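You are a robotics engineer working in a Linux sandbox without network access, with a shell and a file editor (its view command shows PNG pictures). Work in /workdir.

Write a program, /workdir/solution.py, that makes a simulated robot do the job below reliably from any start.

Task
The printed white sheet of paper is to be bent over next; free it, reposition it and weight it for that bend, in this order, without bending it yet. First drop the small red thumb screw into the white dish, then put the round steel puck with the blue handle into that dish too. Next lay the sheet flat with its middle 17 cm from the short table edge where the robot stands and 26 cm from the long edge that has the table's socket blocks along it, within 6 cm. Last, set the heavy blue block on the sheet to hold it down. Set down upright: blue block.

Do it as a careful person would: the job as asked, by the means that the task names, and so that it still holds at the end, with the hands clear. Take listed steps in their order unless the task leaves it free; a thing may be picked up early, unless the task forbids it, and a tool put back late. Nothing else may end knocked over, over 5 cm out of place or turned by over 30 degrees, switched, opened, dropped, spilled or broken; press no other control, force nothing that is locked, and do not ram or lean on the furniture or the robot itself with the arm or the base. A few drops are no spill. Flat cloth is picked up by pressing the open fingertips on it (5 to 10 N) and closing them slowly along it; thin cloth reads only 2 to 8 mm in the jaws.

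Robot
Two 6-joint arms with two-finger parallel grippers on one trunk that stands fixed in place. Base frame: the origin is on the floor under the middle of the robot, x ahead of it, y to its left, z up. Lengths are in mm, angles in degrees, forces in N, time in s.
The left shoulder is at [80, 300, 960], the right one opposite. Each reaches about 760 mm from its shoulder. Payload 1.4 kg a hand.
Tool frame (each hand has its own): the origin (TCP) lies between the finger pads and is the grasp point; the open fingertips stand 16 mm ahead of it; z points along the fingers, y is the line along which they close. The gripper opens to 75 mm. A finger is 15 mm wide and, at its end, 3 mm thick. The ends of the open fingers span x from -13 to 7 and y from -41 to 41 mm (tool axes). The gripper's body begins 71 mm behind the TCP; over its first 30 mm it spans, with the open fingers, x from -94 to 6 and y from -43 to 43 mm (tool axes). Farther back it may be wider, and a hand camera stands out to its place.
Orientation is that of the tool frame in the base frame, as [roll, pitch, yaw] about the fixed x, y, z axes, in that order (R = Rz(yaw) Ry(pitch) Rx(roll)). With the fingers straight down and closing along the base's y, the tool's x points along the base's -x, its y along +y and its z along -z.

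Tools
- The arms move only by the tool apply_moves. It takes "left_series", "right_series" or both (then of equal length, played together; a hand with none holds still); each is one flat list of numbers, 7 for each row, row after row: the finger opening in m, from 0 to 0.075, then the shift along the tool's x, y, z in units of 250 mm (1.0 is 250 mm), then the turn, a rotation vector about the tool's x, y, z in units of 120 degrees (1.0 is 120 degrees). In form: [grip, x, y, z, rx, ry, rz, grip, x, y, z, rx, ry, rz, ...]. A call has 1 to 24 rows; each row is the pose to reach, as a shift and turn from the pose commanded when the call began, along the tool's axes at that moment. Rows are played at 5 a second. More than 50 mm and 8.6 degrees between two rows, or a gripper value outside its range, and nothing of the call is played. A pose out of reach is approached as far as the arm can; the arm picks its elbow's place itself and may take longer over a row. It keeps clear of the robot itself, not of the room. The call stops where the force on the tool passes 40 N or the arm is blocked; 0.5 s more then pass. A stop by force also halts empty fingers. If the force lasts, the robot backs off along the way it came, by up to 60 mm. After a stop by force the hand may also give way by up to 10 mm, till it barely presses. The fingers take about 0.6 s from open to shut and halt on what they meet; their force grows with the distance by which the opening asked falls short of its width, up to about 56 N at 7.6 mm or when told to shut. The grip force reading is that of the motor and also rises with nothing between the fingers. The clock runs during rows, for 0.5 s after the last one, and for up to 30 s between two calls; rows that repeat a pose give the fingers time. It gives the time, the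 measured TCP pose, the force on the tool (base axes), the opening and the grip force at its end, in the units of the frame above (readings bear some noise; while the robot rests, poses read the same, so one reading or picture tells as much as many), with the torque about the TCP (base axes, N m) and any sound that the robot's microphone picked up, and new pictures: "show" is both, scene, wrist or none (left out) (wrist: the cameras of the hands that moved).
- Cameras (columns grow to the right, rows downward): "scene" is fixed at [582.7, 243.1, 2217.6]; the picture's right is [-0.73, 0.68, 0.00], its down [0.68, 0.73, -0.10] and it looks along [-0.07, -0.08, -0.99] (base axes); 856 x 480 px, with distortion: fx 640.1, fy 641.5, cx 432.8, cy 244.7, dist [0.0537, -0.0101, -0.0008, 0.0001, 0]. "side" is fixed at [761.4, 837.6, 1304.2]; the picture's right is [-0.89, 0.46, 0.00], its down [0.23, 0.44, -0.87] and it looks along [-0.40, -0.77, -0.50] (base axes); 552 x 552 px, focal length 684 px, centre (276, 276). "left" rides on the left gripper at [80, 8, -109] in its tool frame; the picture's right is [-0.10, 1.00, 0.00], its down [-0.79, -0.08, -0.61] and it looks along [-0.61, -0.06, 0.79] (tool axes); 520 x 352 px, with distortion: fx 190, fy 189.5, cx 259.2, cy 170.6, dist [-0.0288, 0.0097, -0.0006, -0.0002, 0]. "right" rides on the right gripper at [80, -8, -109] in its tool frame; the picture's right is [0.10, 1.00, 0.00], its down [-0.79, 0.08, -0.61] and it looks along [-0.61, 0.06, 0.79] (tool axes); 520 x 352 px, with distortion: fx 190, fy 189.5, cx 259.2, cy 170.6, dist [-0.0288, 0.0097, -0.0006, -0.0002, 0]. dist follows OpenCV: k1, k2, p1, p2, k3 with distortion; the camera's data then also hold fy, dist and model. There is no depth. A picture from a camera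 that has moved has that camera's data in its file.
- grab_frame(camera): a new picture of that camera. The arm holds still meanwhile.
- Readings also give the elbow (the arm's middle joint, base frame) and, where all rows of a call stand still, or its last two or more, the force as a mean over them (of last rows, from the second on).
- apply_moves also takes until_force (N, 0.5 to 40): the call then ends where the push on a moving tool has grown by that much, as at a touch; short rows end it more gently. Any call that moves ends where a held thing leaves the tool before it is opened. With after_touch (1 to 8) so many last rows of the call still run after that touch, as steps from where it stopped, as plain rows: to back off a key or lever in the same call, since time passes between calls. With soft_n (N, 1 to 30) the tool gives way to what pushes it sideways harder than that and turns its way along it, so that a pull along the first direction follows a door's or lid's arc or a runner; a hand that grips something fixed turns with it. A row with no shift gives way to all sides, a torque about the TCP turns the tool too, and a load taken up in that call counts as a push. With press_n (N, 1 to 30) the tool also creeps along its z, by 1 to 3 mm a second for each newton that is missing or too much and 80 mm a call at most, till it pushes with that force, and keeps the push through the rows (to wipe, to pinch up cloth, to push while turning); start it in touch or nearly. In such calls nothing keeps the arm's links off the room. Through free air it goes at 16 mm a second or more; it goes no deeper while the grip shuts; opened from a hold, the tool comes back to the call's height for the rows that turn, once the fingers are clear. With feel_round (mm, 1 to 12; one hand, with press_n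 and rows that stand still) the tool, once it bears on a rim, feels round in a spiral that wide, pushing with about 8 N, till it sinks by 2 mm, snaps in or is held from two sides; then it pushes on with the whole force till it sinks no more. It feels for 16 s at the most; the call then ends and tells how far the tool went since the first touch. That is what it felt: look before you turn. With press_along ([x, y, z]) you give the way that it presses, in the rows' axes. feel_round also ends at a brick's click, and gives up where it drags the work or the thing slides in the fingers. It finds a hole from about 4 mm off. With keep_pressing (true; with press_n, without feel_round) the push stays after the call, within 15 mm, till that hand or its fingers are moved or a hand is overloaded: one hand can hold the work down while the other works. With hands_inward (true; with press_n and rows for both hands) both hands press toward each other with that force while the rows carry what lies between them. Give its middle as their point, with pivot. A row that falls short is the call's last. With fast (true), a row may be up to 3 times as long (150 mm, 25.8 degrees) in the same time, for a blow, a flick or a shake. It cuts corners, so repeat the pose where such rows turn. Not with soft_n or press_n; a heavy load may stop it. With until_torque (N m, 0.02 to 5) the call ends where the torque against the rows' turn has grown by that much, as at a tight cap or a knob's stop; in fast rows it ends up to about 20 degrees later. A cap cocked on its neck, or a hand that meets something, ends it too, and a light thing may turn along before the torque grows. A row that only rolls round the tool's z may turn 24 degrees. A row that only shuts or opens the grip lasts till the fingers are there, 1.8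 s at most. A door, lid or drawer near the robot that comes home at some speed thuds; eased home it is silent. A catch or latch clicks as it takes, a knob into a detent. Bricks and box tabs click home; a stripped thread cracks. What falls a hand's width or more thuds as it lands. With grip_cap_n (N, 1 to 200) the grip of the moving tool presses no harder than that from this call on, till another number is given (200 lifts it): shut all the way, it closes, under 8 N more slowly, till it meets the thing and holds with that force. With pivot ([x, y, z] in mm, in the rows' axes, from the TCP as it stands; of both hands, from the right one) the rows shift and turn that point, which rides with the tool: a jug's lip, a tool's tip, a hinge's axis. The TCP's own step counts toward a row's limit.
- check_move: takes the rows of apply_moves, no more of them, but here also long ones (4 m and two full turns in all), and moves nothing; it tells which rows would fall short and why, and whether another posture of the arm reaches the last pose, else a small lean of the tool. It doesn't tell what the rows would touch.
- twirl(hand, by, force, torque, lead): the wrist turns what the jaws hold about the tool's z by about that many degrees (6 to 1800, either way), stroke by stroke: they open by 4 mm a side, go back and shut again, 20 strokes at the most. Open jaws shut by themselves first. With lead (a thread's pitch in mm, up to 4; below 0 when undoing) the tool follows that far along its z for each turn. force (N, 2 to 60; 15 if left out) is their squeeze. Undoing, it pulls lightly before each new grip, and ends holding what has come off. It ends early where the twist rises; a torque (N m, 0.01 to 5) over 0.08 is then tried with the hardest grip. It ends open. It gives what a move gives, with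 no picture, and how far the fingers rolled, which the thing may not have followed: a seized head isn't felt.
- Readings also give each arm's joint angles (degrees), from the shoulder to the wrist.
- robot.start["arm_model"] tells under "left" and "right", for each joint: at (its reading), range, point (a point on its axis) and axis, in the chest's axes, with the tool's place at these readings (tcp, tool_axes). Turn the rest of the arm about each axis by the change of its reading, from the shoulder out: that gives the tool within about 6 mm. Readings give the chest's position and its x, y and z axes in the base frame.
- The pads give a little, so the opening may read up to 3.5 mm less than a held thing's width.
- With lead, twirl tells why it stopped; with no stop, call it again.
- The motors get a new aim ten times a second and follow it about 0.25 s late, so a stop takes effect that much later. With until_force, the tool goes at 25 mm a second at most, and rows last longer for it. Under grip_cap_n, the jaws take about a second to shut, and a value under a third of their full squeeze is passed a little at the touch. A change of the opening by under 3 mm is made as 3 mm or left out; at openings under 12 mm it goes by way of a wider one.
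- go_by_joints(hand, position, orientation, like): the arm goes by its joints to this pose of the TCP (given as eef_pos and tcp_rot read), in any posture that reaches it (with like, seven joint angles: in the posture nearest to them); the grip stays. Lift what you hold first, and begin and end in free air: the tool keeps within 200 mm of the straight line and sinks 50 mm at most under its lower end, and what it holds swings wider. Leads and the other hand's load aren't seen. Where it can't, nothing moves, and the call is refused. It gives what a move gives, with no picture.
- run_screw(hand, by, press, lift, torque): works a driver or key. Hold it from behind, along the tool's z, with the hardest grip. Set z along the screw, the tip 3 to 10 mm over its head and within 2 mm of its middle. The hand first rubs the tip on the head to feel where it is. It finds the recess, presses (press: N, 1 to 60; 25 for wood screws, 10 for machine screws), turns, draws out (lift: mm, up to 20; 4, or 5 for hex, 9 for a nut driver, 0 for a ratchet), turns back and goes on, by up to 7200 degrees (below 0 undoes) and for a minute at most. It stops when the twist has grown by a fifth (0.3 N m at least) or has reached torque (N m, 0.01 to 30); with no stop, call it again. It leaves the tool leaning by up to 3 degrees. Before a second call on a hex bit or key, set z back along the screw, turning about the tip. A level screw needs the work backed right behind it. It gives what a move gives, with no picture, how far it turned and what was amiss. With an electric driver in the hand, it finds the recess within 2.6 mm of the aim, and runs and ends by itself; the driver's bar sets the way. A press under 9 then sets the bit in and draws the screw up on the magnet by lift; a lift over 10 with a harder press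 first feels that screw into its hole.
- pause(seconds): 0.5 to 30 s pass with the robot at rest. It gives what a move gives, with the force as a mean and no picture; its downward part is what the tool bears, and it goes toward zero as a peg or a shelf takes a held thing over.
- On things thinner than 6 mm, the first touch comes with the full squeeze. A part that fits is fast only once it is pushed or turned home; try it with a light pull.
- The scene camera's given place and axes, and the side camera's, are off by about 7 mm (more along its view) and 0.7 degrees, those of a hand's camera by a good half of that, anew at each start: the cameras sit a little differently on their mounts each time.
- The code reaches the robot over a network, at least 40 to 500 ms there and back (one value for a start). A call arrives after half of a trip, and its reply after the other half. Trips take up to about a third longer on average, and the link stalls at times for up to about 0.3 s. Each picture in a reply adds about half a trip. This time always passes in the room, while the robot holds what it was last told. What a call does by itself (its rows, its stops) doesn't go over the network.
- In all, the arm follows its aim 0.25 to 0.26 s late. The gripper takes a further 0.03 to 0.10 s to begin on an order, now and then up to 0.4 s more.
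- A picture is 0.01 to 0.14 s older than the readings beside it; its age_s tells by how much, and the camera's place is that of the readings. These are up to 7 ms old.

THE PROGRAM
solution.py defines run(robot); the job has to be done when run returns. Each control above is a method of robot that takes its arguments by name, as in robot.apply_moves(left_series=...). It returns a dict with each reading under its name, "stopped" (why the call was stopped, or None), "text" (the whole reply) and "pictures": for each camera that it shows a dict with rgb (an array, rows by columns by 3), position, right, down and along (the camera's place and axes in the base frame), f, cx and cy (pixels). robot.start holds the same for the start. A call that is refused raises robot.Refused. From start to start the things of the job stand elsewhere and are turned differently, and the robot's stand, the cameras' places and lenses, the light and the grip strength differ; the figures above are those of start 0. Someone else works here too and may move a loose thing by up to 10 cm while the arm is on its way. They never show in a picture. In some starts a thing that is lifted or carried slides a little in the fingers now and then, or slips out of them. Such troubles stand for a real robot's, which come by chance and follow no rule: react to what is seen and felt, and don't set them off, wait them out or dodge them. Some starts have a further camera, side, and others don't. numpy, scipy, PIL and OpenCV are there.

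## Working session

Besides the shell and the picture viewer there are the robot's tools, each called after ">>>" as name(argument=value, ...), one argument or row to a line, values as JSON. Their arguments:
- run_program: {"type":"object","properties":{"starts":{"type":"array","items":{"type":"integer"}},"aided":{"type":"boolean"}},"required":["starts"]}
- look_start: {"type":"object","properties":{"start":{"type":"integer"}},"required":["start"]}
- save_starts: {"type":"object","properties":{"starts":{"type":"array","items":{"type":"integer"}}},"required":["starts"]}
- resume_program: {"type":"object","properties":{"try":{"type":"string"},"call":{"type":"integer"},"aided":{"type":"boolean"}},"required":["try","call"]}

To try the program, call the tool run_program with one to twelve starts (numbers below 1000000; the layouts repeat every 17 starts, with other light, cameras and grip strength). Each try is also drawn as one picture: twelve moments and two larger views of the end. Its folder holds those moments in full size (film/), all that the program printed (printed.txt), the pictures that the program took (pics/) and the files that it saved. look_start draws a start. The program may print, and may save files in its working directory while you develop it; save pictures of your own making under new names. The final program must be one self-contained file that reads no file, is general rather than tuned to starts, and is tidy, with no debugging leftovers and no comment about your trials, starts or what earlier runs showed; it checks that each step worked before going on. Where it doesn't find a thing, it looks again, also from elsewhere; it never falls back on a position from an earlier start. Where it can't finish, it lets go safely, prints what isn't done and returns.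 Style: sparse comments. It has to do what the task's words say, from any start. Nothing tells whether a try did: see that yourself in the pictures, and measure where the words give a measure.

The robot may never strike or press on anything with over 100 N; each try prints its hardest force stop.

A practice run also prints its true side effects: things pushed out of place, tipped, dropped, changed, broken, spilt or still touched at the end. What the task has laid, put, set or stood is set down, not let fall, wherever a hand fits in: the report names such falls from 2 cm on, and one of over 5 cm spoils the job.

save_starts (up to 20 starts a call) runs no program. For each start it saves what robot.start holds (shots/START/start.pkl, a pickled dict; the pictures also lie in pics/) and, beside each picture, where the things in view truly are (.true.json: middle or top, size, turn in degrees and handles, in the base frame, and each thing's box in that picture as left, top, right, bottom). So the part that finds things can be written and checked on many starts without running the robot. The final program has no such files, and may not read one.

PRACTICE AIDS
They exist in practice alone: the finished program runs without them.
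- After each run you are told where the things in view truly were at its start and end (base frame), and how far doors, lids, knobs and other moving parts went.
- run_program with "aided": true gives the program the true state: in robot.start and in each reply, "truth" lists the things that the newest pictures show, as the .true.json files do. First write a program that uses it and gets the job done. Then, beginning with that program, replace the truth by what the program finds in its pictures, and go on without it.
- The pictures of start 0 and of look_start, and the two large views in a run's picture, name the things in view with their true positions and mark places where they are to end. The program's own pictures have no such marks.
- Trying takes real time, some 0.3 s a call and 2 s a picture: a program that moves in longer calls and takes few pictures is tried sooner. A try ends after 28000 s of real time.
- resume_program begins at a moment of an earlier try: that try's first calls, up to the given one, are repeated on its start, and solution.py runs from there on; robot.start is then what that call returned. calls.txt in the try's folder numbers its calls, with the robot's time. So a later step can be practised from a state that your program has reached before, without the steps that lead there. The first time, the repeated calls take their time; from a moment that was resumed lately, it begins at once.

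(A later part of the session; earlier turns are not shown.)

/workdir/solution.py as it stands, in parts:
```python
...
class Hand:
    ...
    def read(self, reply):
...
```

>>> run_program(
  starts=[112,113,114,115,116,117,118,119,120,121,122,123],
)

```text
start 112: the program ran to its end; ended at 277 s after 158 calls; force stops 0; side effects: none; picture: runs/028_start112/film.png
truly, at the start (base frame, mm): thumb screw middle [479.0, -109.0, 814.0], turned 104.0 degrees; porcelain dish middle [440.0, 204.0, 826.0], turned 78.0 degrees; polishing puck middle [642.0, -124.0, 825.0], turned 122.0 degrees; data sheet middle [550.0, -50.0, 800.0], its own corners [[478.0, -217.0, 800.0], [684.0, -173.0, 800.0], [622.0, 117.0, 800.0], [416.0, 73.0, 800.0]], 100% lying open; riser block middle [601.0, 199.0, 827.0], turned 76.0 degrees
truly, at the end (base frame, mm): thumb screw middle [461.0, 198.0, 818.0], turned 138.0 degrees; porcelain dish middle [445.0, 203.0, 826.0], turned 78.0 degrees; polishing puck middle [432.0, 209.0, 834.0], turned 163.0 degrees; data sheet middle [547.0, -235.0, 800.0], its own corners [[476.0, -403.0, 800.0], [681.0, -357.0, 800.0], [617.0, -67.0, 800.0], [412.0, -113.0, 800.0]], 100% lying open; riser block middle [546.0, -232.0, 828.0], turned 6.0 degrees
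truly, parts that move: first detector console store button slides from 0 (shut) to 3 (open) mm: -0 at the start, -0 to -0 on the way, -0 at the end; first detector console clear button slides from 0 (shut) to 3 (open) mm: -0 at the start, -0 to -0 on the way, -0 at the end; first detector console power switch turns from -7 (shut) to 7 (open) degrees: -7 at the start, -7 to -7 on the way, -7 at the end; first detector console bias knob turns from 0 (shut) to 165 (open) degrees: 0 at the start, 0 to 0 on the way, 0 at the end; first detector console sensor knob turns from 0 (shut) to 165 (open) degrees: 0 at the start, 0 to 0 on the way, 0 at the end; first detector console lamp knob turns from 0 (shut) to 220 (open) degrees: 0 at the start, 0 to 0 on the way, 0 at the end
The job is done.

start 113: the program ran to its end; ended at 302 s after 179 calls; force stops 0; side effects: none; picture: runs/028_start113/film.png
truly, at the start (base frame, mm): thumb screw middle [532.0, -21.0, 814.0], turned 150.0 degrees; porcelain dish middle [567.0, 338.0, 826.0], turned -175.0 degrees; polishing puck middle [576.0, -131.0, 825.0], turned 28.0 degrees; data sheet middle [600.0, 0.0, 800.0], its own corners [[528.0, -167.0, 800.0], [734.0, -123.0, 800.0], [672.0, 167.0, 800.0], [466.0, 123.0, 800.0]], 100% lying open; riser block middle [669.0, 287.0, 827.0], turned -95.0 degrees
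truly, at the end (base frame, mm): thumb screw middle [582.0, 341.0, 818.0], turned -158.0 degrees; porcelain dish middle [566.0, 335.0, 826.0], turned -158.0 degrees; polishing puck middle [554.0, 330.0, 836.0], turned 79.0 degrees; data sheet middle [601.0, -193.0, 800.0], its own corners [[525.0, -358.0, 800.0], [732.0, -319.0, 800.0], [677.0, -27.0, 800.0], [471.0, -66.0, 800.0]], 100% lying open; riser block middle [602.0, -192.0, 828.0], turned -169.0 degrees
truly, parts that move: first detector console power switch turns from -7 (shut) to 7 (open) degrees: -7 at the start, -7 to -7 on the way, -7 at the end; first detector console store button slides from 0 (shut) to 3 (open) mm: -0 at the start, -0 to -0 on the way, -0 at the end; first detector console clear button slides from 0 (shut) to 3 (open) mm: -0 at the start, -0 to -0 on the way, -0 at the end; first detector console bias knob turns from 0 (shut) to 165 (open) degrees: 0 at the start, 0 to 0 on the way, 0 at the end; first detector console sensor knob turns from 0 (shut) to 165 (open) degrees: 0 at the start, 0 to 0 on the way, 0 at the end; first detector console lamp knob turns from 0 (shut) to 220 (open) degrees: 0 at the start, 0 to 0 on the way, 0 at the end
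The job is done.

start 114: the program ran to its end; ended at 332 s after 190 calls; force stops 0; side effects: none; picture: runs/028_start114/film.png
truly, at the start (base frame, mm): thumb screw middle [436.0, 4.0, 814.0], turned 35.0 degrees; porcelain dish middle [505.0, 337.0, 826.0], turned 6.0 degrees; polishing puck middle [577.0, -8.0, 825.0], turned -67.0 degrees; data sheet middle [550.0, 0.0, 800.0], its own corners [[478.0, -167.0, 800.0], [684.0, -123.0, 800.0], [622.0, 167.0, 800.0], [416.0, 123.0, 800.0]], 100% lying open; riser block middle [497.0, 205.0, 827.0], turned -20.0 degrees
truly, at the end (base frame, mm): thumb screw middle [520.0, 339.0, 818.0], turned 81.0 degrees; porcelain dish middle [504.0, 338.0, 826.0], turned 7.0 degrees; polishing puck middle [491.0, 337.0, 836.0], turned -33.0 degrees; data sheet middle [540.0, -192.0, 800.0], its own corners [[479.0, -363.0, 800.0], [681.0, -306.0, 800.0], [601.0, -20.0, 800.0], [399.0, -77.0, 800.0]], 100% lying open; riser block middle [539.0, -187.0, 828.0], turned -78.0 degrees
truly, parts that move: first detector console clear button slides from 0 (shut) to 3 (open) mm: -0 at the start, -0 to -0 on the way, -0 at the end; first detector console store button slides from 0 (shut) to 3 (open) mm: -0 at the start, -0 to -0 on the way, -0 at the end; first detector console power switch turns from -7 (shut) to 7 (open) degrees: -7 at the start, -7 to -7 on the way, -7 at the end; first detector console lamp knob turns from 0 (shut) to 220 (open) degrees: 0 at the start, 0 to 0 on the way, 0 at the end; first detector console bias knob turns from 0 (shut) to 165 (open) degrees: 0 at the start, 0 to 0 on the way, 0 at the end; first detector console sensor knob turns from 0 (shut) to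 165 (open) degrees: 0 at the start, 0 to 0 on the way, 0 at the end
Trouble: stopped in row 6 (left hand): the held thing left the tool; the commanded pose is now the measured one
Trouble: stopped in row 7 (left hand): the held thing left the tool; the commanded pose is now the measured one
Trouble: stopped in row 1 (right hand): the held thing left the tool; the commanded pose is now the measured one
The job is done.

start 115: the program ran to its end; ended at 308 s after 161 calls; force stops 0; side effects: none; picture: runs/028_start115/film.png
truly, at the start (base frame, mm): thumb screw middle [607.0, 30.0, 814.0], turned -173.0 degrees; porcelain dish middle [436.0, 236.0, 826.0], turned -172.0 degrees; polishing puck middle [593.0, -103.0, 825.0], turned -147.0 degrees; data sheet middle [550.0, 0.0, 800.0], its own corners [[478.0, -167.0, 800.0], [684.0, -123.0, 800.0], [622.0, 167.0, 800.0], [416.0, 123.0, 800.0]], 100% lying open; riser block middle [584.0, 250.0, 827.0], turned -70.0 degrees
truly, at the end (base frame, mm): thumb screw middle [454.0, 237.0, 818.0], turned -166.0 degrees; porcelain dish middle [437.0, 236.0, 826.0], turned -172.0 degrees; polishing puck middle [424.0, 237.0, 834.0], turned -113.0 degrees; data sheet middle [545.0, -189.0, 800.0], its own corners [[475.0, -356.0, 800.0], [679.0, -311.0, 800.0], [615.0, -21.0, 800.0], [410.0, -67.0, 800.0]], 100% lying open; riser block middle [545.0, -188.0, 828.0], turned -167.0 degrees
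truly, parts that move: first detector console power switch turns from -7 (shut) to 7 (open) degrees: -7 at the start, -7 to -7 on the way, -7 at the end; first detector console store button slides from 0 (shut) to 3 (open) mm: -0 at the start, -0 to -0 on the way, -0 at the end; first detector console clear button slides from 0 (shut) to 3 (open) mm: -0 at the start, -0 to -0 on the way, -0 at the end; first detector console lamp knob turns from 0 (shut) to 220 (open) degrees: 0 at the start, 0 to 0 on the way, 0 at the end; first detector console bias knob turns from 0 (shut) to 165 (open) degrees: 0 at the start, 0 to 0 on the way, 0 at the end; first detector console sensor knob turns from 0 (shut) to 165 (open) degrees: 0 at the start, 0 to 0 on the way, 0 at the end
The job is done.

start 116: the program ran to its end; ended at 226 s after 140 calls; force stops 0; side effects: none; picture: runs/028_start116/film.png
truly, at the start (base frame, mm): thumb screw middle [523.0, 104.0, 814.0], turned -172.0 degrees; porcelain dish middle [451.0, 286.0, 826.0], turned 173.0 degrees; polishing puck middle [596.0, 18.0, 825.0], turned 40.0 degrees; data sheet middle [550.0, 0.0, 800.0], its own corners [[478.0, -167.0, 800.0], [684.0, -123.0, 800.0], [622.0, 167.0, 800.0], [416.0, 123.0, 800.0]], 100% lying open; riser block middle [552.0, 341.0, 827.0], turned -104.0 degrees
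truly, at the end (base frame, mm): thumb screw middle [466.0, 287.0, 818.0], turned -159.0 degrees; porcelain dish middle [449.0, 286.0, 826.0], turned 172.0 degrees; polishing puck middle [436.0, 285.0, 834.0], turned 69.0 degrees; data sheet middle [545.0, -187.0, 800.0], its own corners [[475.0, -354.0, 800.0], [680.0, -309.0, 800.0], [616.0, -19.0, 800.0], [411.0, -64.0, 800.0]], 100% lying open; riser block middle [544.0, -186.0, 828.0], turned -168.0 degrees
truly, parts that move: first detector console power switch turns from -7 (shut) to 7 (open) degrees: -7 at the start, -7 to -7 on the way, -7 at the end; first detector console store button slides from 0 (shut) to 3 (open) mm: -0 at the start, -0 to -0 on the way, -0 at the end; first detector console lamp knob turns from 0 (shut) to 220 (open) degrees: 0 at the start, 0 to 0 on the way, 0 at the end; first detector console clear button slides from 0 (shut) to 3 (open) mm: -0 at the start, -0 to -0 on the way, -0 at the end; first detector console bias knob turns from 0 (shut) to 165 (open) degrees: 0 at the start, 0 to 0 on the way, 0 at the end; first detector console sensor knob turns from 0 (shut) to 165 (open) degrees: 0 at the start, 0 to 0 on the way, 0 at the end
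The job is done.

start 117: the program ran to its end; ended at 224 s after 137 calls; force stops 0; side effects: none; picture: runs/028_start117/film.png
truly, at the start (base frame, mm): thumb screw middle [566.0, 83.0, 814.0], turned -133.0 degrees; porcelain dish middle [466.0, 339.0, 826.0], turned -179.0 degrees; polishing puck middle [528.0, 147.0, 825.0], turned -124.0 degrees; data sheet middle [550.0, 0.0, 800.0], its own corners [[478.0, -167.0, 800.0], [684.0, -123.0, 800.0], [622.0, 167.0, 801.0], [416.0, 123.0, 800.0]], 100% lying open; riser block middle [637.0, 226.0, 827.0], turned -150.0 degrees
truly, at the end (base frame, mm): thumb screw middle [483.0, 343.0, 818.0], turned -90.0 degrees; porcelain dish middle [467.0, 339.0, 826.0], turned -178.0 degrees; polishing puck middle [453.0, 338.0, 836.0], turned -100.0 degrees; data sheet middle [551.0, -192.0, 800.0], its own corners [[480.0, -360.0, 800.0], [685.0, -315.0, 800.0], [621.0, -25.0, 800.0], [416.0, -70.0, 800.0]], 100% lying open; riser block middle [548.0, -192.0, 828.0], turned -167.0 degrees
truly, parts that move: first detector console power switch turns from -7 (shut) to 7 (open) degrees: -7 at the start, -7 to -7 on the way, -7 at the end; first detector console store button slides from 0 (shut) to 3 (open) mm: -0 at the start, -0 to -0 on the way, -0 at the end; first detector console lamp knob turns from 0 (shut) to 220 (open) degrees: 0 at the start, 0 to 0 on the way, 0 at the end; first detector console clear button slides from 0 (shut) to 3 (open) mm: -0 at the start, -0 to -0 on the way, -0 at the end; first detector console bias knob turns from 0 (shut) to 165 (open) degrees: 0 at the start, 0 to 0 on the way, 0 at the end; first detector console sensor knob turns from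 0 (shut) to 165 (open) degrees: 0 at the start, 0 to 0 on the way, 0 at the end
The job is done.

start 118: the program ran to its end; ended at 317 s after 178 calls; force stops 0; side effects: none; picture: runs/028_start118/film.png
truly, at the start (base frame, mm): thumb screw middle [542.0, 95.0, 814.0], turned 149.0 degrees; porcelain dish middle [522.0, 242.0, 826.0], turned -171.0 degrees; polishing puck middle [661.0, 3.0, 825.0], turned 99.0 degrees; data sheet middle [550.0, 0.0, 800.0], its own corners [[478.0, -167.0, 800.0], [684.0, -123.0, 800.0], [622.0, 167.0, 801.0], [416.0, 123.0, 800.0]], 100% lying open; riser block middle [670.0, 297.0, 827.0], turned 91.0 degrees
truly, at the end (base frame, mm): thumb screw middle [539.0, 242.0, 818.0], turned 158.0 degrees; porcelain dish middle [522.0, 242.0, 826.0], turned -172.0 degrees; polishing puck middle [508.0, 243.0, 834.0], turned 112.0 degrees; data sheet middle [554.0, -195.0, 800.0], its own corners [[488.0, -364.0, 800.0], [692.0, -313.0, 800.0], [620.0, -25.0, 800.0], [416.0, -76.0, 800.0]], 100% lying open; riser block middle [553.0, -192.0, 828.0], turned 12.0 degrees
truly, parts that move: first detector console power switch turns from -7 (shut) to 7 (open) degrees: -7 at the start, -7 to -7 on the way, -7 at the end; first detector console store button slides from 0 (shut) to 3 (open) mm: -0 at the start, -0 to -0 on the way, -0 at the end; first detector console lamp knob turns from 0 (shut) to 220 (open) degrees: 0 at the start, 0 to 0 on the way, 0 at the end; first detector console clear button slides from 0 (shut) to 3 (open) mm: -0 at the start, -0 to -0 on the way, -0 at the end; first detector console bias knob turns from 0 (shut) to 165 (open) degrees: 0 at the start, 0 to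 0 on the way, 0 at the end; first detector console sensor knob turns from 0 (shut) to 165 (open) degrees: 0 at the start, 0 to 0 on the way, 0 at the end
The job is done.

start 119: the program ran to its end; ended at 294 s after 150 calls; force stops 0; side effects: none; picture: runs/028_start119/film.png
truly, at the start (base frame, mm): thumb screw middle [463.0, 78.0, 814.0], turned 105.0 degrees; porcelain dish middle [439.0, 344.0, 826.0], turned 111.0 degrees; polishing puck middle [645.0, 142.0, 825.0], turned -9.0 degrees; data sheet middle [550.0, 50.0, 800.0], its own corners [[478.0, -117.0, 800.0], [684.0, -73.0, 800.0], [622.0, 217.0, 800.0], [416.0, 173.0, 800.0]], 100% lying open; riser block middle [635.0, 388.0, 827.0], turned -130.0 degrees
truly, at the end (base frame, mm): thumb screw middle [461.0, 347.0, 818.0], turned 138.0 degrees; porcelain dish middle [445.0, 345.0, 826.0], turned 112.0 degrees; polishing puck middle [432.0, 343.0, 836.0], turned 16.0 degrees; data sheet middle [556.0, -145.0, 800.0], its own corners [[482.0, -310.0, 800.0], [688.0, -270.0, 800.0], [631.0, 21.0, 800.0], [425.0, -19.0, 800.0]], 100% lying open; riser block middle [555.0, -142.0, 828.0], turned 107.0 degrees
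truly, parts that move: first detector console power switch turns from -7 (shut) to 7 (open) degrees: -7 at the start, -7 to -7 on the way, -7 at the end; first detector console store button slides from 0 (shut) to 3 (open) mm: -0 at the start, -0 to -0 on the way, -0 at the end; first detector console clear button slides from 0 (shut) to 3 (open) mm: -0 at the start, -0 to -0 on the way, -0 at the end; first detector console lamp knob turns from 0 (shut) to 220 (open) degrees: 0 at the start, 0 to 0 on the way, 0 at the end; first detector console bias knob turns from 0 (shut) to 165 (open) degrees: 0 at the start, 0 to 0 on the way, 0 at the end; first detector console sensor knob turns from 0 (shut) to 165 (open) degrees: 0 at the start, 0 to 0 on the way, 0 at the end
The job is done.

start 120: the program ran to its end; ended at 218 s after 136 calls; force stops 0; side effects: none; picture: runs/028_start120/film.png
truly, at the start (base frame, mm): thumb screw middle [489.0, 77.0, 814.0], turned 8.0 degrees; porcelain dish middle [430.0, 302.0, 826.0], turned -140.0 degrees; polishing puck middle [567.0, 132.0, 825.0], turned -113.0 degrees; data sheet middle [550.0, 0.0, 800.0], its own corners [[478.0, -167.0, 800.0], [684.0, -123.0, 800.0], [622.0, 167.0, 801.0], [416.0, 123.0, 800.0]], 100% lying open; riser block middle [557.0, 285.0, 827.0], turned 169.0 degrees
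truly, at the end (base frame, mm): thumb screw middle [447.0, 303.0, 818.0], turned 25.0 degrees; porcelain dish middle [430.0, 302.0, 826.0], turned -140.0 degrees; polishing puck middle [416.0, 304.0, 834.0], turned -94.0 degrees; data sheet middle [553.0, -189.0, 800.0], its own corners [[481.0, -356.0, 800.0], [687.0, -312.0, 800.0], [625.0, -22.0, 800.0], [420.0, -65.0, 800.0]], 100% lying open; riser block middle [554.0, -188.0, 827.0], turned 102.0 degrees
truly, parts that move: first detector console power switch turns from -7 (shut) to 7 (open) degrees: -7 at the start, -7 to -7 on the way, -7 at the end; first detector console store button slides from 0 (shut) to 3 (open) mm: -0 at the start, -0 to -0 on the way, -0 at the end; first detector console clear button slides from 0 (shut) to 3 (open) mm: -0 at the start, -0 to -0 on the way, -0 at the end; first detector console lamp knob turns from 0 (shut) to 220 (open) degrees: 0 at the start, 0 to 0 on the way, 0 at the end; first detector console bias knob turns from 0 (shut) to 165 (open) degrees: 0 at the start, 0 to 0 on the way, 0 at the end; first detector console sensor knob turns from 0 (shut) to 165 (open) degrees: 0 at the start, 0 to 0 on the way, 0 at the end
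The job is done.

start 121: the program ran to its end; ended at 252 s after 138 calls; force stops 0; side effects: none; picture: runs/028_start121/film.png
truly, at the start (base frame, mm): thumb screw middle [619.0, 55.0, 814.0], turned -113.0 degrees; porcelain dish middle [434.0, 310.0, 826.0], turned -83.0 degrees; polishing puck middle [548.0, -17.0, 825.0], turned 107.0 degrees; data sheet middle [550.0, 0.0, 800.0], its own corners [[478.0, -167.0, 800.0], [684.0, -123.0, 800.0], [622.0, 167.0, 800.0], [416.0, 123.0, 800.0]], 100% lying open; riser block middle [627.0, 351.0, 827.0], turned 159.0 degrees
truly, at the end (base frame, mm): thumb screw middle [460.0, 312.0, 818.0], turned -88.0 degrees; porcelain dish middle [444.0, 311.0, 826.0], turned -85.0 degrees; polishing puck middle [431.0, 313.0, 837.0], turned 141.0 degrees; data sheet middle [546.0, -188.0, 800.0], its own corners [[478.0, -357.0, 800.0], [682.0, -308.0, 800.0], [613.0, -19.0, 800.0], [409.0, -68.0, 800.0]], 100% lying open; riser block middle [544.0, -186.0, 828.0], turned 102.0 degrees
truly, parts that move: first detector console power switch turns from -7 (shut) to 7 (open) degrees: -7 at the start, -7 to -7 on the way, -7 at the end; first detector console store button slides from 0 (shut) to 3 (open) mm: -0 at the start, -0 to -0 on the way, -0 at the end; first detector console lamp knob turns from 0 (shut) to 220 (open) degrees: 0 at the start, 0 to 0 on the way, 0 at the end; first detector console clear button slides from 0 (shut) to 3 (open) mm: -0 at the start, -0 to -0 on the way, -0 at the end; first detector console bias knob turns from 0 (shut) to 165 (open) degrees: 0 at the start, 0 to 0 on the way, 0 at the end; first detector console sensor knob turns from 0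 (shut) to 165 (open) degrees: 0 at the start, 0 to 0 on the way, 0 at the end
The job is done.

start 122: the program ran to its end; ended at 239 s after 148 calls; force stops 0; side effects: none; picture: runs/028_start122/film.png
truly, at the start (base frame, mm): thumb screw middle [527.0, 130.0, 814.0], turned -163.0 degrees; porcelain dish middle [425.0, 219.0, 826.0], turned -86.0 degrees; polishing puck middle [492.0, -61.0, 825.0], turned 49.0 degrees; data sheet middle [550.0, 0.0, 800.0], its own corners [[478.0, -167.0, 800.0], [684.0, -123.0, 800.0], [622.0, 167.0, 801.0], [416.0, 123.0, 800.0]], 100% lying open; riser block middle [581.0, 303.0, 827.0], turned 166.0 degrees
truly, at the end (base frame, mm): thumb screw middle [442.0, 217.0, 818.0], turned -169.0 degrees; porcelain dish middle [425.0, 219.0, 826.0], turned -86.0 degrees; polishing puck middle [412.0, 222.0, 834.0], turned 77.0 degrees; data sheet middle [557.0, -192.0, 800.0], its own corners [[481.0, -358.0, 800.0], [688.0, -319.0, 800.0], [633.0, -27.0, 800.0], [426.0, -66.0, 800.0]], 100% lying open; riser block middle [554.0, -190.0, 828.0], turned 103.0 degrees
truly, parts that move: first detector console clear button slides from 0 (shut) to 3 (open) mm: -0 at the start, -0 to -0 on the way, -0 at the end; first detector console power switch turns from -7 (shut) to 7 (open) degrees: -7 at the start, -7 to -7 on the way, -7 at the end; first detector console store button slides from 0 (shut) to 3 (open) mm: -0 at the start, -0 to -0 on the way, -0 at the end; first detector console lamp knob turns from 0 (shut) to 220 (open) degrees: 0 at the start, 0 to 0 on the way, 0 at the end; first detector console sensor knob turns from 0 (shut) to 165 (open) degrees: 0 at the start,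 0 to 0 on the way, 0 at the end; first detector console bias knob turns from 0 (shut) to 165 (open) degrees: 0 at the start, 0 to 0 on the way, 0 at the end
Trouble: stopped in row 5 (left hand): the held thing left the tool; the commanded pose is now the measured one
The job is done.

start 123: the program ran to its end; ended at 294 s after 158 calls; force stops 0; side effects: none; picture: runs/028_start123/film.png
truly, at the start (base frame, mm): thumb screw middle [476.0, -46.0, 814.0], turned 128.0 degrees; porcelain dish middle [463.0, 220.0, 826.0], turned -177.0 degrees; polishing puck middle [534.0, 51.0, 825.0], turned 4.0 degrees; data sheet middle [550.0, -50.0, 800.0], its own corners [[478.0, -217.0, 800.0], [684.0, -173.0, 800.0], [622.0, 117.0, 801.0], [416.0, 73.0, 800.0]], 100% lying open; riser block middle [636.0, 267.0, 827.0], turned 124.0 degrees
truly, at the end (base frame, mm): thumb screw middle [480.0, 217.0, 818.0], turned 162.0 degrees; porcelain dish middle [464.0, 220.0, 826.0], turned -178.0 degrees; polishing puck middle [450.0, 223.0, 834.0], turned 27.0 degrees; data sheet middle [548.0, -238.0, 800.0], its own corners [[478.0, -406.0, 800.0], [683.0, -360.0, 800.0], [617.0, -70.0, 800.0], [413.0, -117.0, 800.0]], 100% lying open; riser block middle [546.0, -236.0, 828.0], turned 96.0 degrees
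truly, parts that move: first detector console store button slides from 0 (shut) to 3 (open) mm: -0 at the start, -0 to -0 on the way, -0 at the end; first detector console power switch turns from -7 (shut) to 7 (open) degrees: -7 at the start, -7 to -7 on the way, -7 at the end; first detector console clear button slides from 0 (shut) to 3 (open) mm: -0 at the start, -0 to -0 on the way, -0 at the end; first detector console lamp knob turns from 0 (shut) to 220 (open) degrees: 0 at the start, 0 to 0 on the way, 0 at the end; first detector console bias knob turns from 0 (shut) to 165 (open) degrees: 0 at the start, 0 to 0 on the way, 0 at the end; first detector console sensor knob turns from 0 (shut) to 165 (open) degrees: 0 at the start, 0 to 0 on the way, 0 at the end
Trouble: stopped in row 2 (left hand): the held thing left the tool; the commanded pose is now the measured one
The job is done.
```

```bash
cd /workdir && md5sum solution.py final_v2.py && wc -l solution.py && python3 -c "import ast;ast.parse(open('solution.py').read());print('ok')" && ls runs | tail -15 && ls runs/028_start113 && cat runs/028_start113/printed.txt | tail -30; grep -n "open(\|truth\|pickle\|imwrite\|DEV" solution.py
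```

```text
9609a28c7e53693a80222814e275725b  solution.py
9609a28c7e53693a80222814e275725b  final_v2.py
1266 solution.py
ok
026_start110
026_start111
027_start108
028_start112
028_start113
028_start114
028_start115
028_start116
028_start117
028_start118
028_start119
028_start120
028_start121
028_start122
028_start123
calls.txt
film
film.png
pics
printed.txt
solution.py
The job is done.
```

```bash
cd /workdir && for d in runs/028_start*; do echo "== $d"; ls $d | tr '\n' ' '; echo; cat $d/printed.txt | tail -5; wc -l $d/calls.txt; done
```

```text
== runs/028_start112
calls.txt film film.png pics printed.txt solution.py 
The job is done.
158 runs/028_start112/calls.txt
== runs/028_start113
calls.txt film film.png pics printed.txt solution.py 
The job is done.
179 runs/028_start113/calls.txt
== runs/028_start114
calls.txt film film.png pics printed.txt solution.py 
Trouble: stopped in row 6 (left hand): the held thing left the tool; the commanded pose is now the measured one
Trouble: stopped in row 7 (left hand): the held thing left the tool; the commanded pose is now the measured one
Trouble: stopped in row 1 (right hand): the held thing left the tool; the commanded pose is now the measured one
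The job is done.
190 runs/028_start114/calls.txt
== runs/028_start115
calls.txt film film.png pics printed.txt solution.py 
The job is done.
161 runs/028_start115/calls.txt
== runs/028_start116
calls.txt film film.png pics printed.txt solution.py 
The job is done.
140 runs/028_start116/calls.txt
== runs/028_start117
calls.txt film film.png pics printed.txt solution.py 
The job is done.
137 runs/028_start117/calls.txt
== runs/028_start118
calls.txt film film.png pics printed.txt solution.py 
The job is done.
178 runs/028_start118/calls.txt
== runs/028_start119
calls.txt film film.png pics printed.txt solution.py 
The job is done.
150 runs/028_start119/calls.txt
== runs/028_start120
calls.txt film film.png pics printed.txt solution.py 
The job is done.
136 runs/028_start120/calls.txt
== runs/028_start121
calls.txt film film.png pics printed.txt solution.py 
The job is done.
138 runs/028_start121/calls.txt
== runs/028_start122
calls.txt film film.png pics printed.txt solution.py 
Trouble: stopped in row 5 (left hand): the held thing left the tool; the commanded pose is now the measured one
The job is done.
148 runs/028_start122/calls.txt
== runs/028_start123
calls.txt film film.png pics printed.txt solution.py 
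Trouble: stopped in row 2 (left hand): the held thing left the tool; the commanded pose is now the measured one
The job is done.
158 runs/028_start123/calls.txt
```

View /workdir/runs/028_start114/film.png

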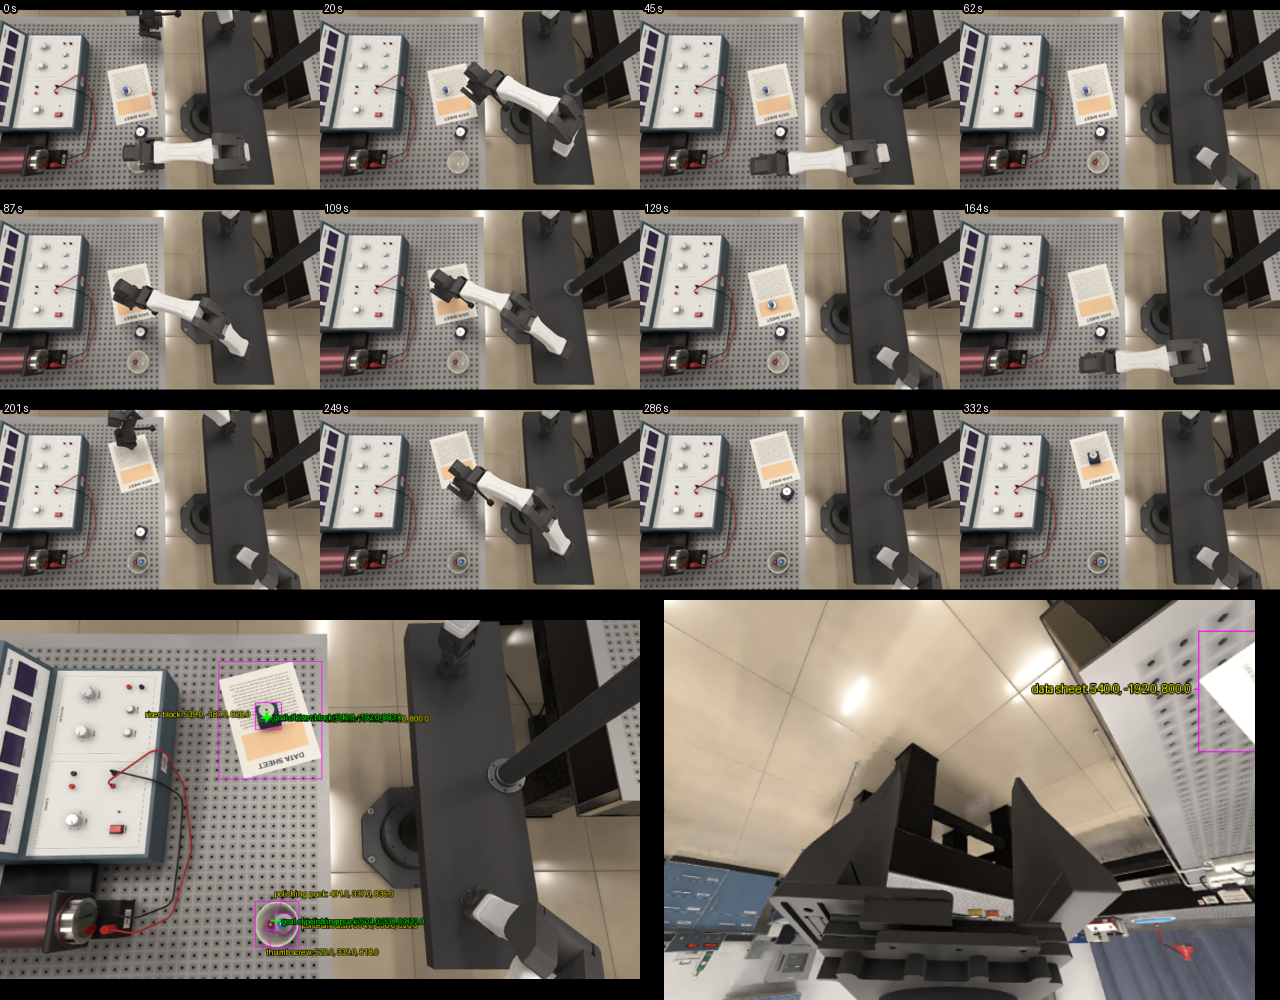

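View /workdir/runs/028_start113/film.png

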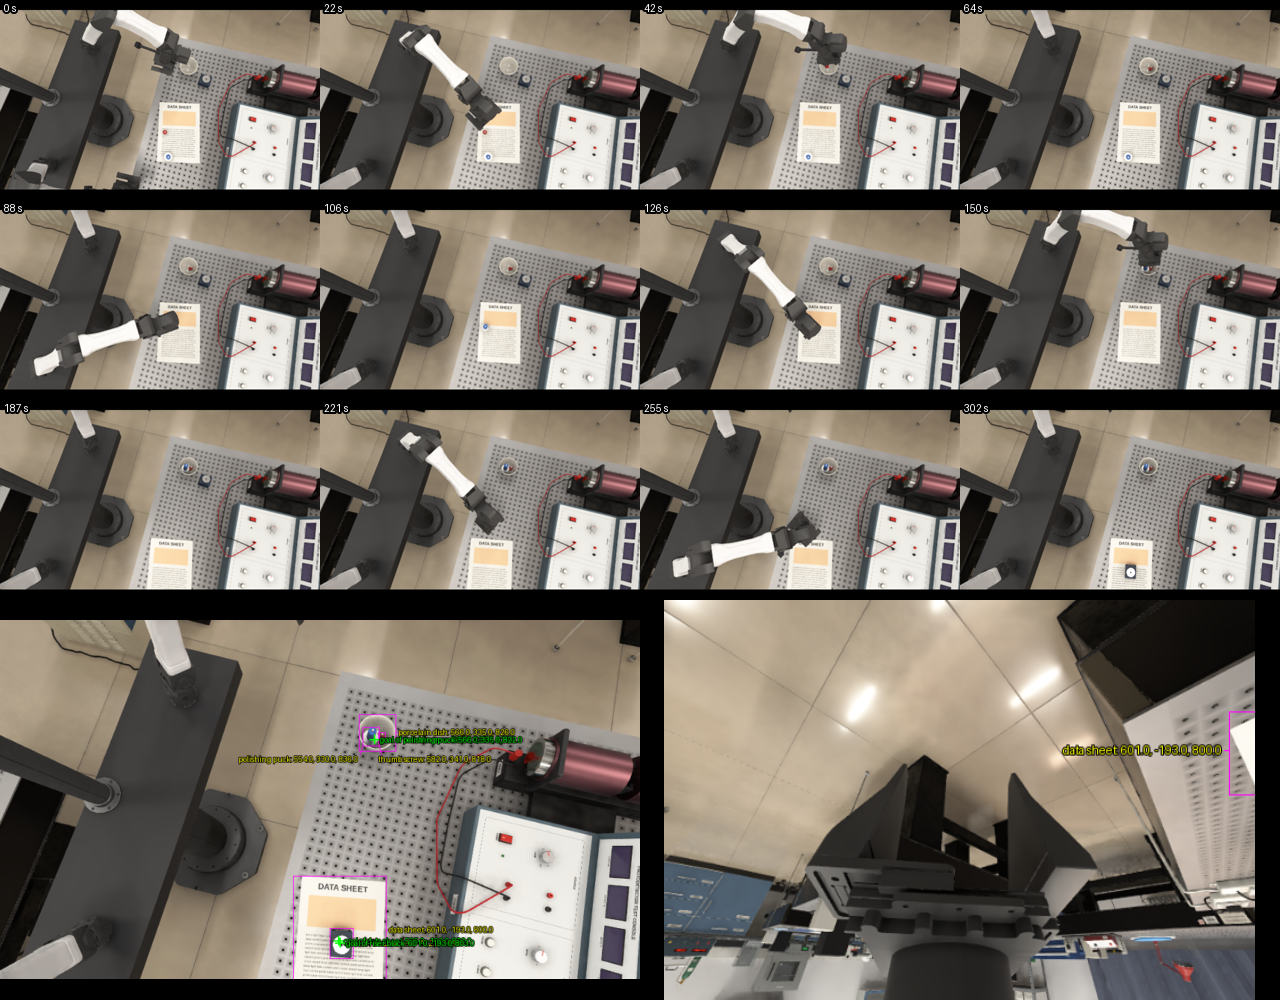

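```bash
cd /workdir && cmp solution.py runs/028_start123/solution.py && echo same-as-tested; grep -n "^import\|^from\|print(" solution.py; grep -n "#" solution.py | head -40
```

```text
same-as-tested
7:import re
8:from contextlib import suppress
9:from dataclasses import dataclass
10:from functools import partial
11:from itertools import product
13:import cv2
14:import numpy as np
15:from numpy.linalg import norm
16:from scipy import ndimage
17:from scipy.optimize import least_squares
18:from scipy.spatial.transform import Rotation
1260:            print(f"Trouble: {trouble}")
1266:    print("Not done: " + "; ".join(STEPS[job.done:]) if STEPS[job.done:] else "The job is done.")
69:    body: np.ndarray    # the coloured part, about its own middle
70:    rests: list         # ways to lie on the table, upright first: (lean, height of that middle)
97:# ---------------------------------------------------------------- cameras
278:# ---------------------------------------------------------------- finding things
327:    # Seen at a slant, the block's disc hides its far corners and the puck's steel mirrors its handle.
455:# ---------------------------------------------------------------- the hands
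460:JOINT_GIVE = np.array([0.7, 0.7, 0.7, 0.7, 5.7, 5.7, 5.7]) / 1000   # degrees per N mm
461:FAULT_SPREAD = np.array([1, 1, 1, 1.5, 5, 3, 3, 20, 20, 20])        # seven joints, then a fixed shift
472:    place: np.ndarray   # the middle of its foot, in the tool frame
516:    # ------------------------------------------------------------ where it is
574:            self.brightest = np.maximum(self.brightest, view.grey)  # only the fingers stay dark in all pictures
627:    # ------------------------------------------------------------ moving
719:# ---------------------------------------------------------------- the job
726:LOWEST_GRIP_Z = TABLE_Z + 21.5   # any lower, the closing tips would pucker the paper
732:SLIDE = 20.0   # how far a load may sink in the fingers
733:NEAR, RIGHT, LEFT = EDGES = (0, -1), (1, -1), (1, 1)   # axis and sign; the sockets run along the right
774:    # ------------------------------------------------------------ looking
838:            if name == "screw" and screw and screw.in_dish:  # the puck can cover it there
896:    # ------------------------------------------------------------ planning
969:    # ------------------------------------------------------------ handling
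1158:    # ------------------------------------------------------------ the steps
1185:        if off_sheet(self.things["dish"].pos, sheet) < DISH_FOOT:  # or it would ride along
1205:        end = hand.pos + way - 10 * ahead(heading), hand.axes  # the tips creep outward as they let go
```

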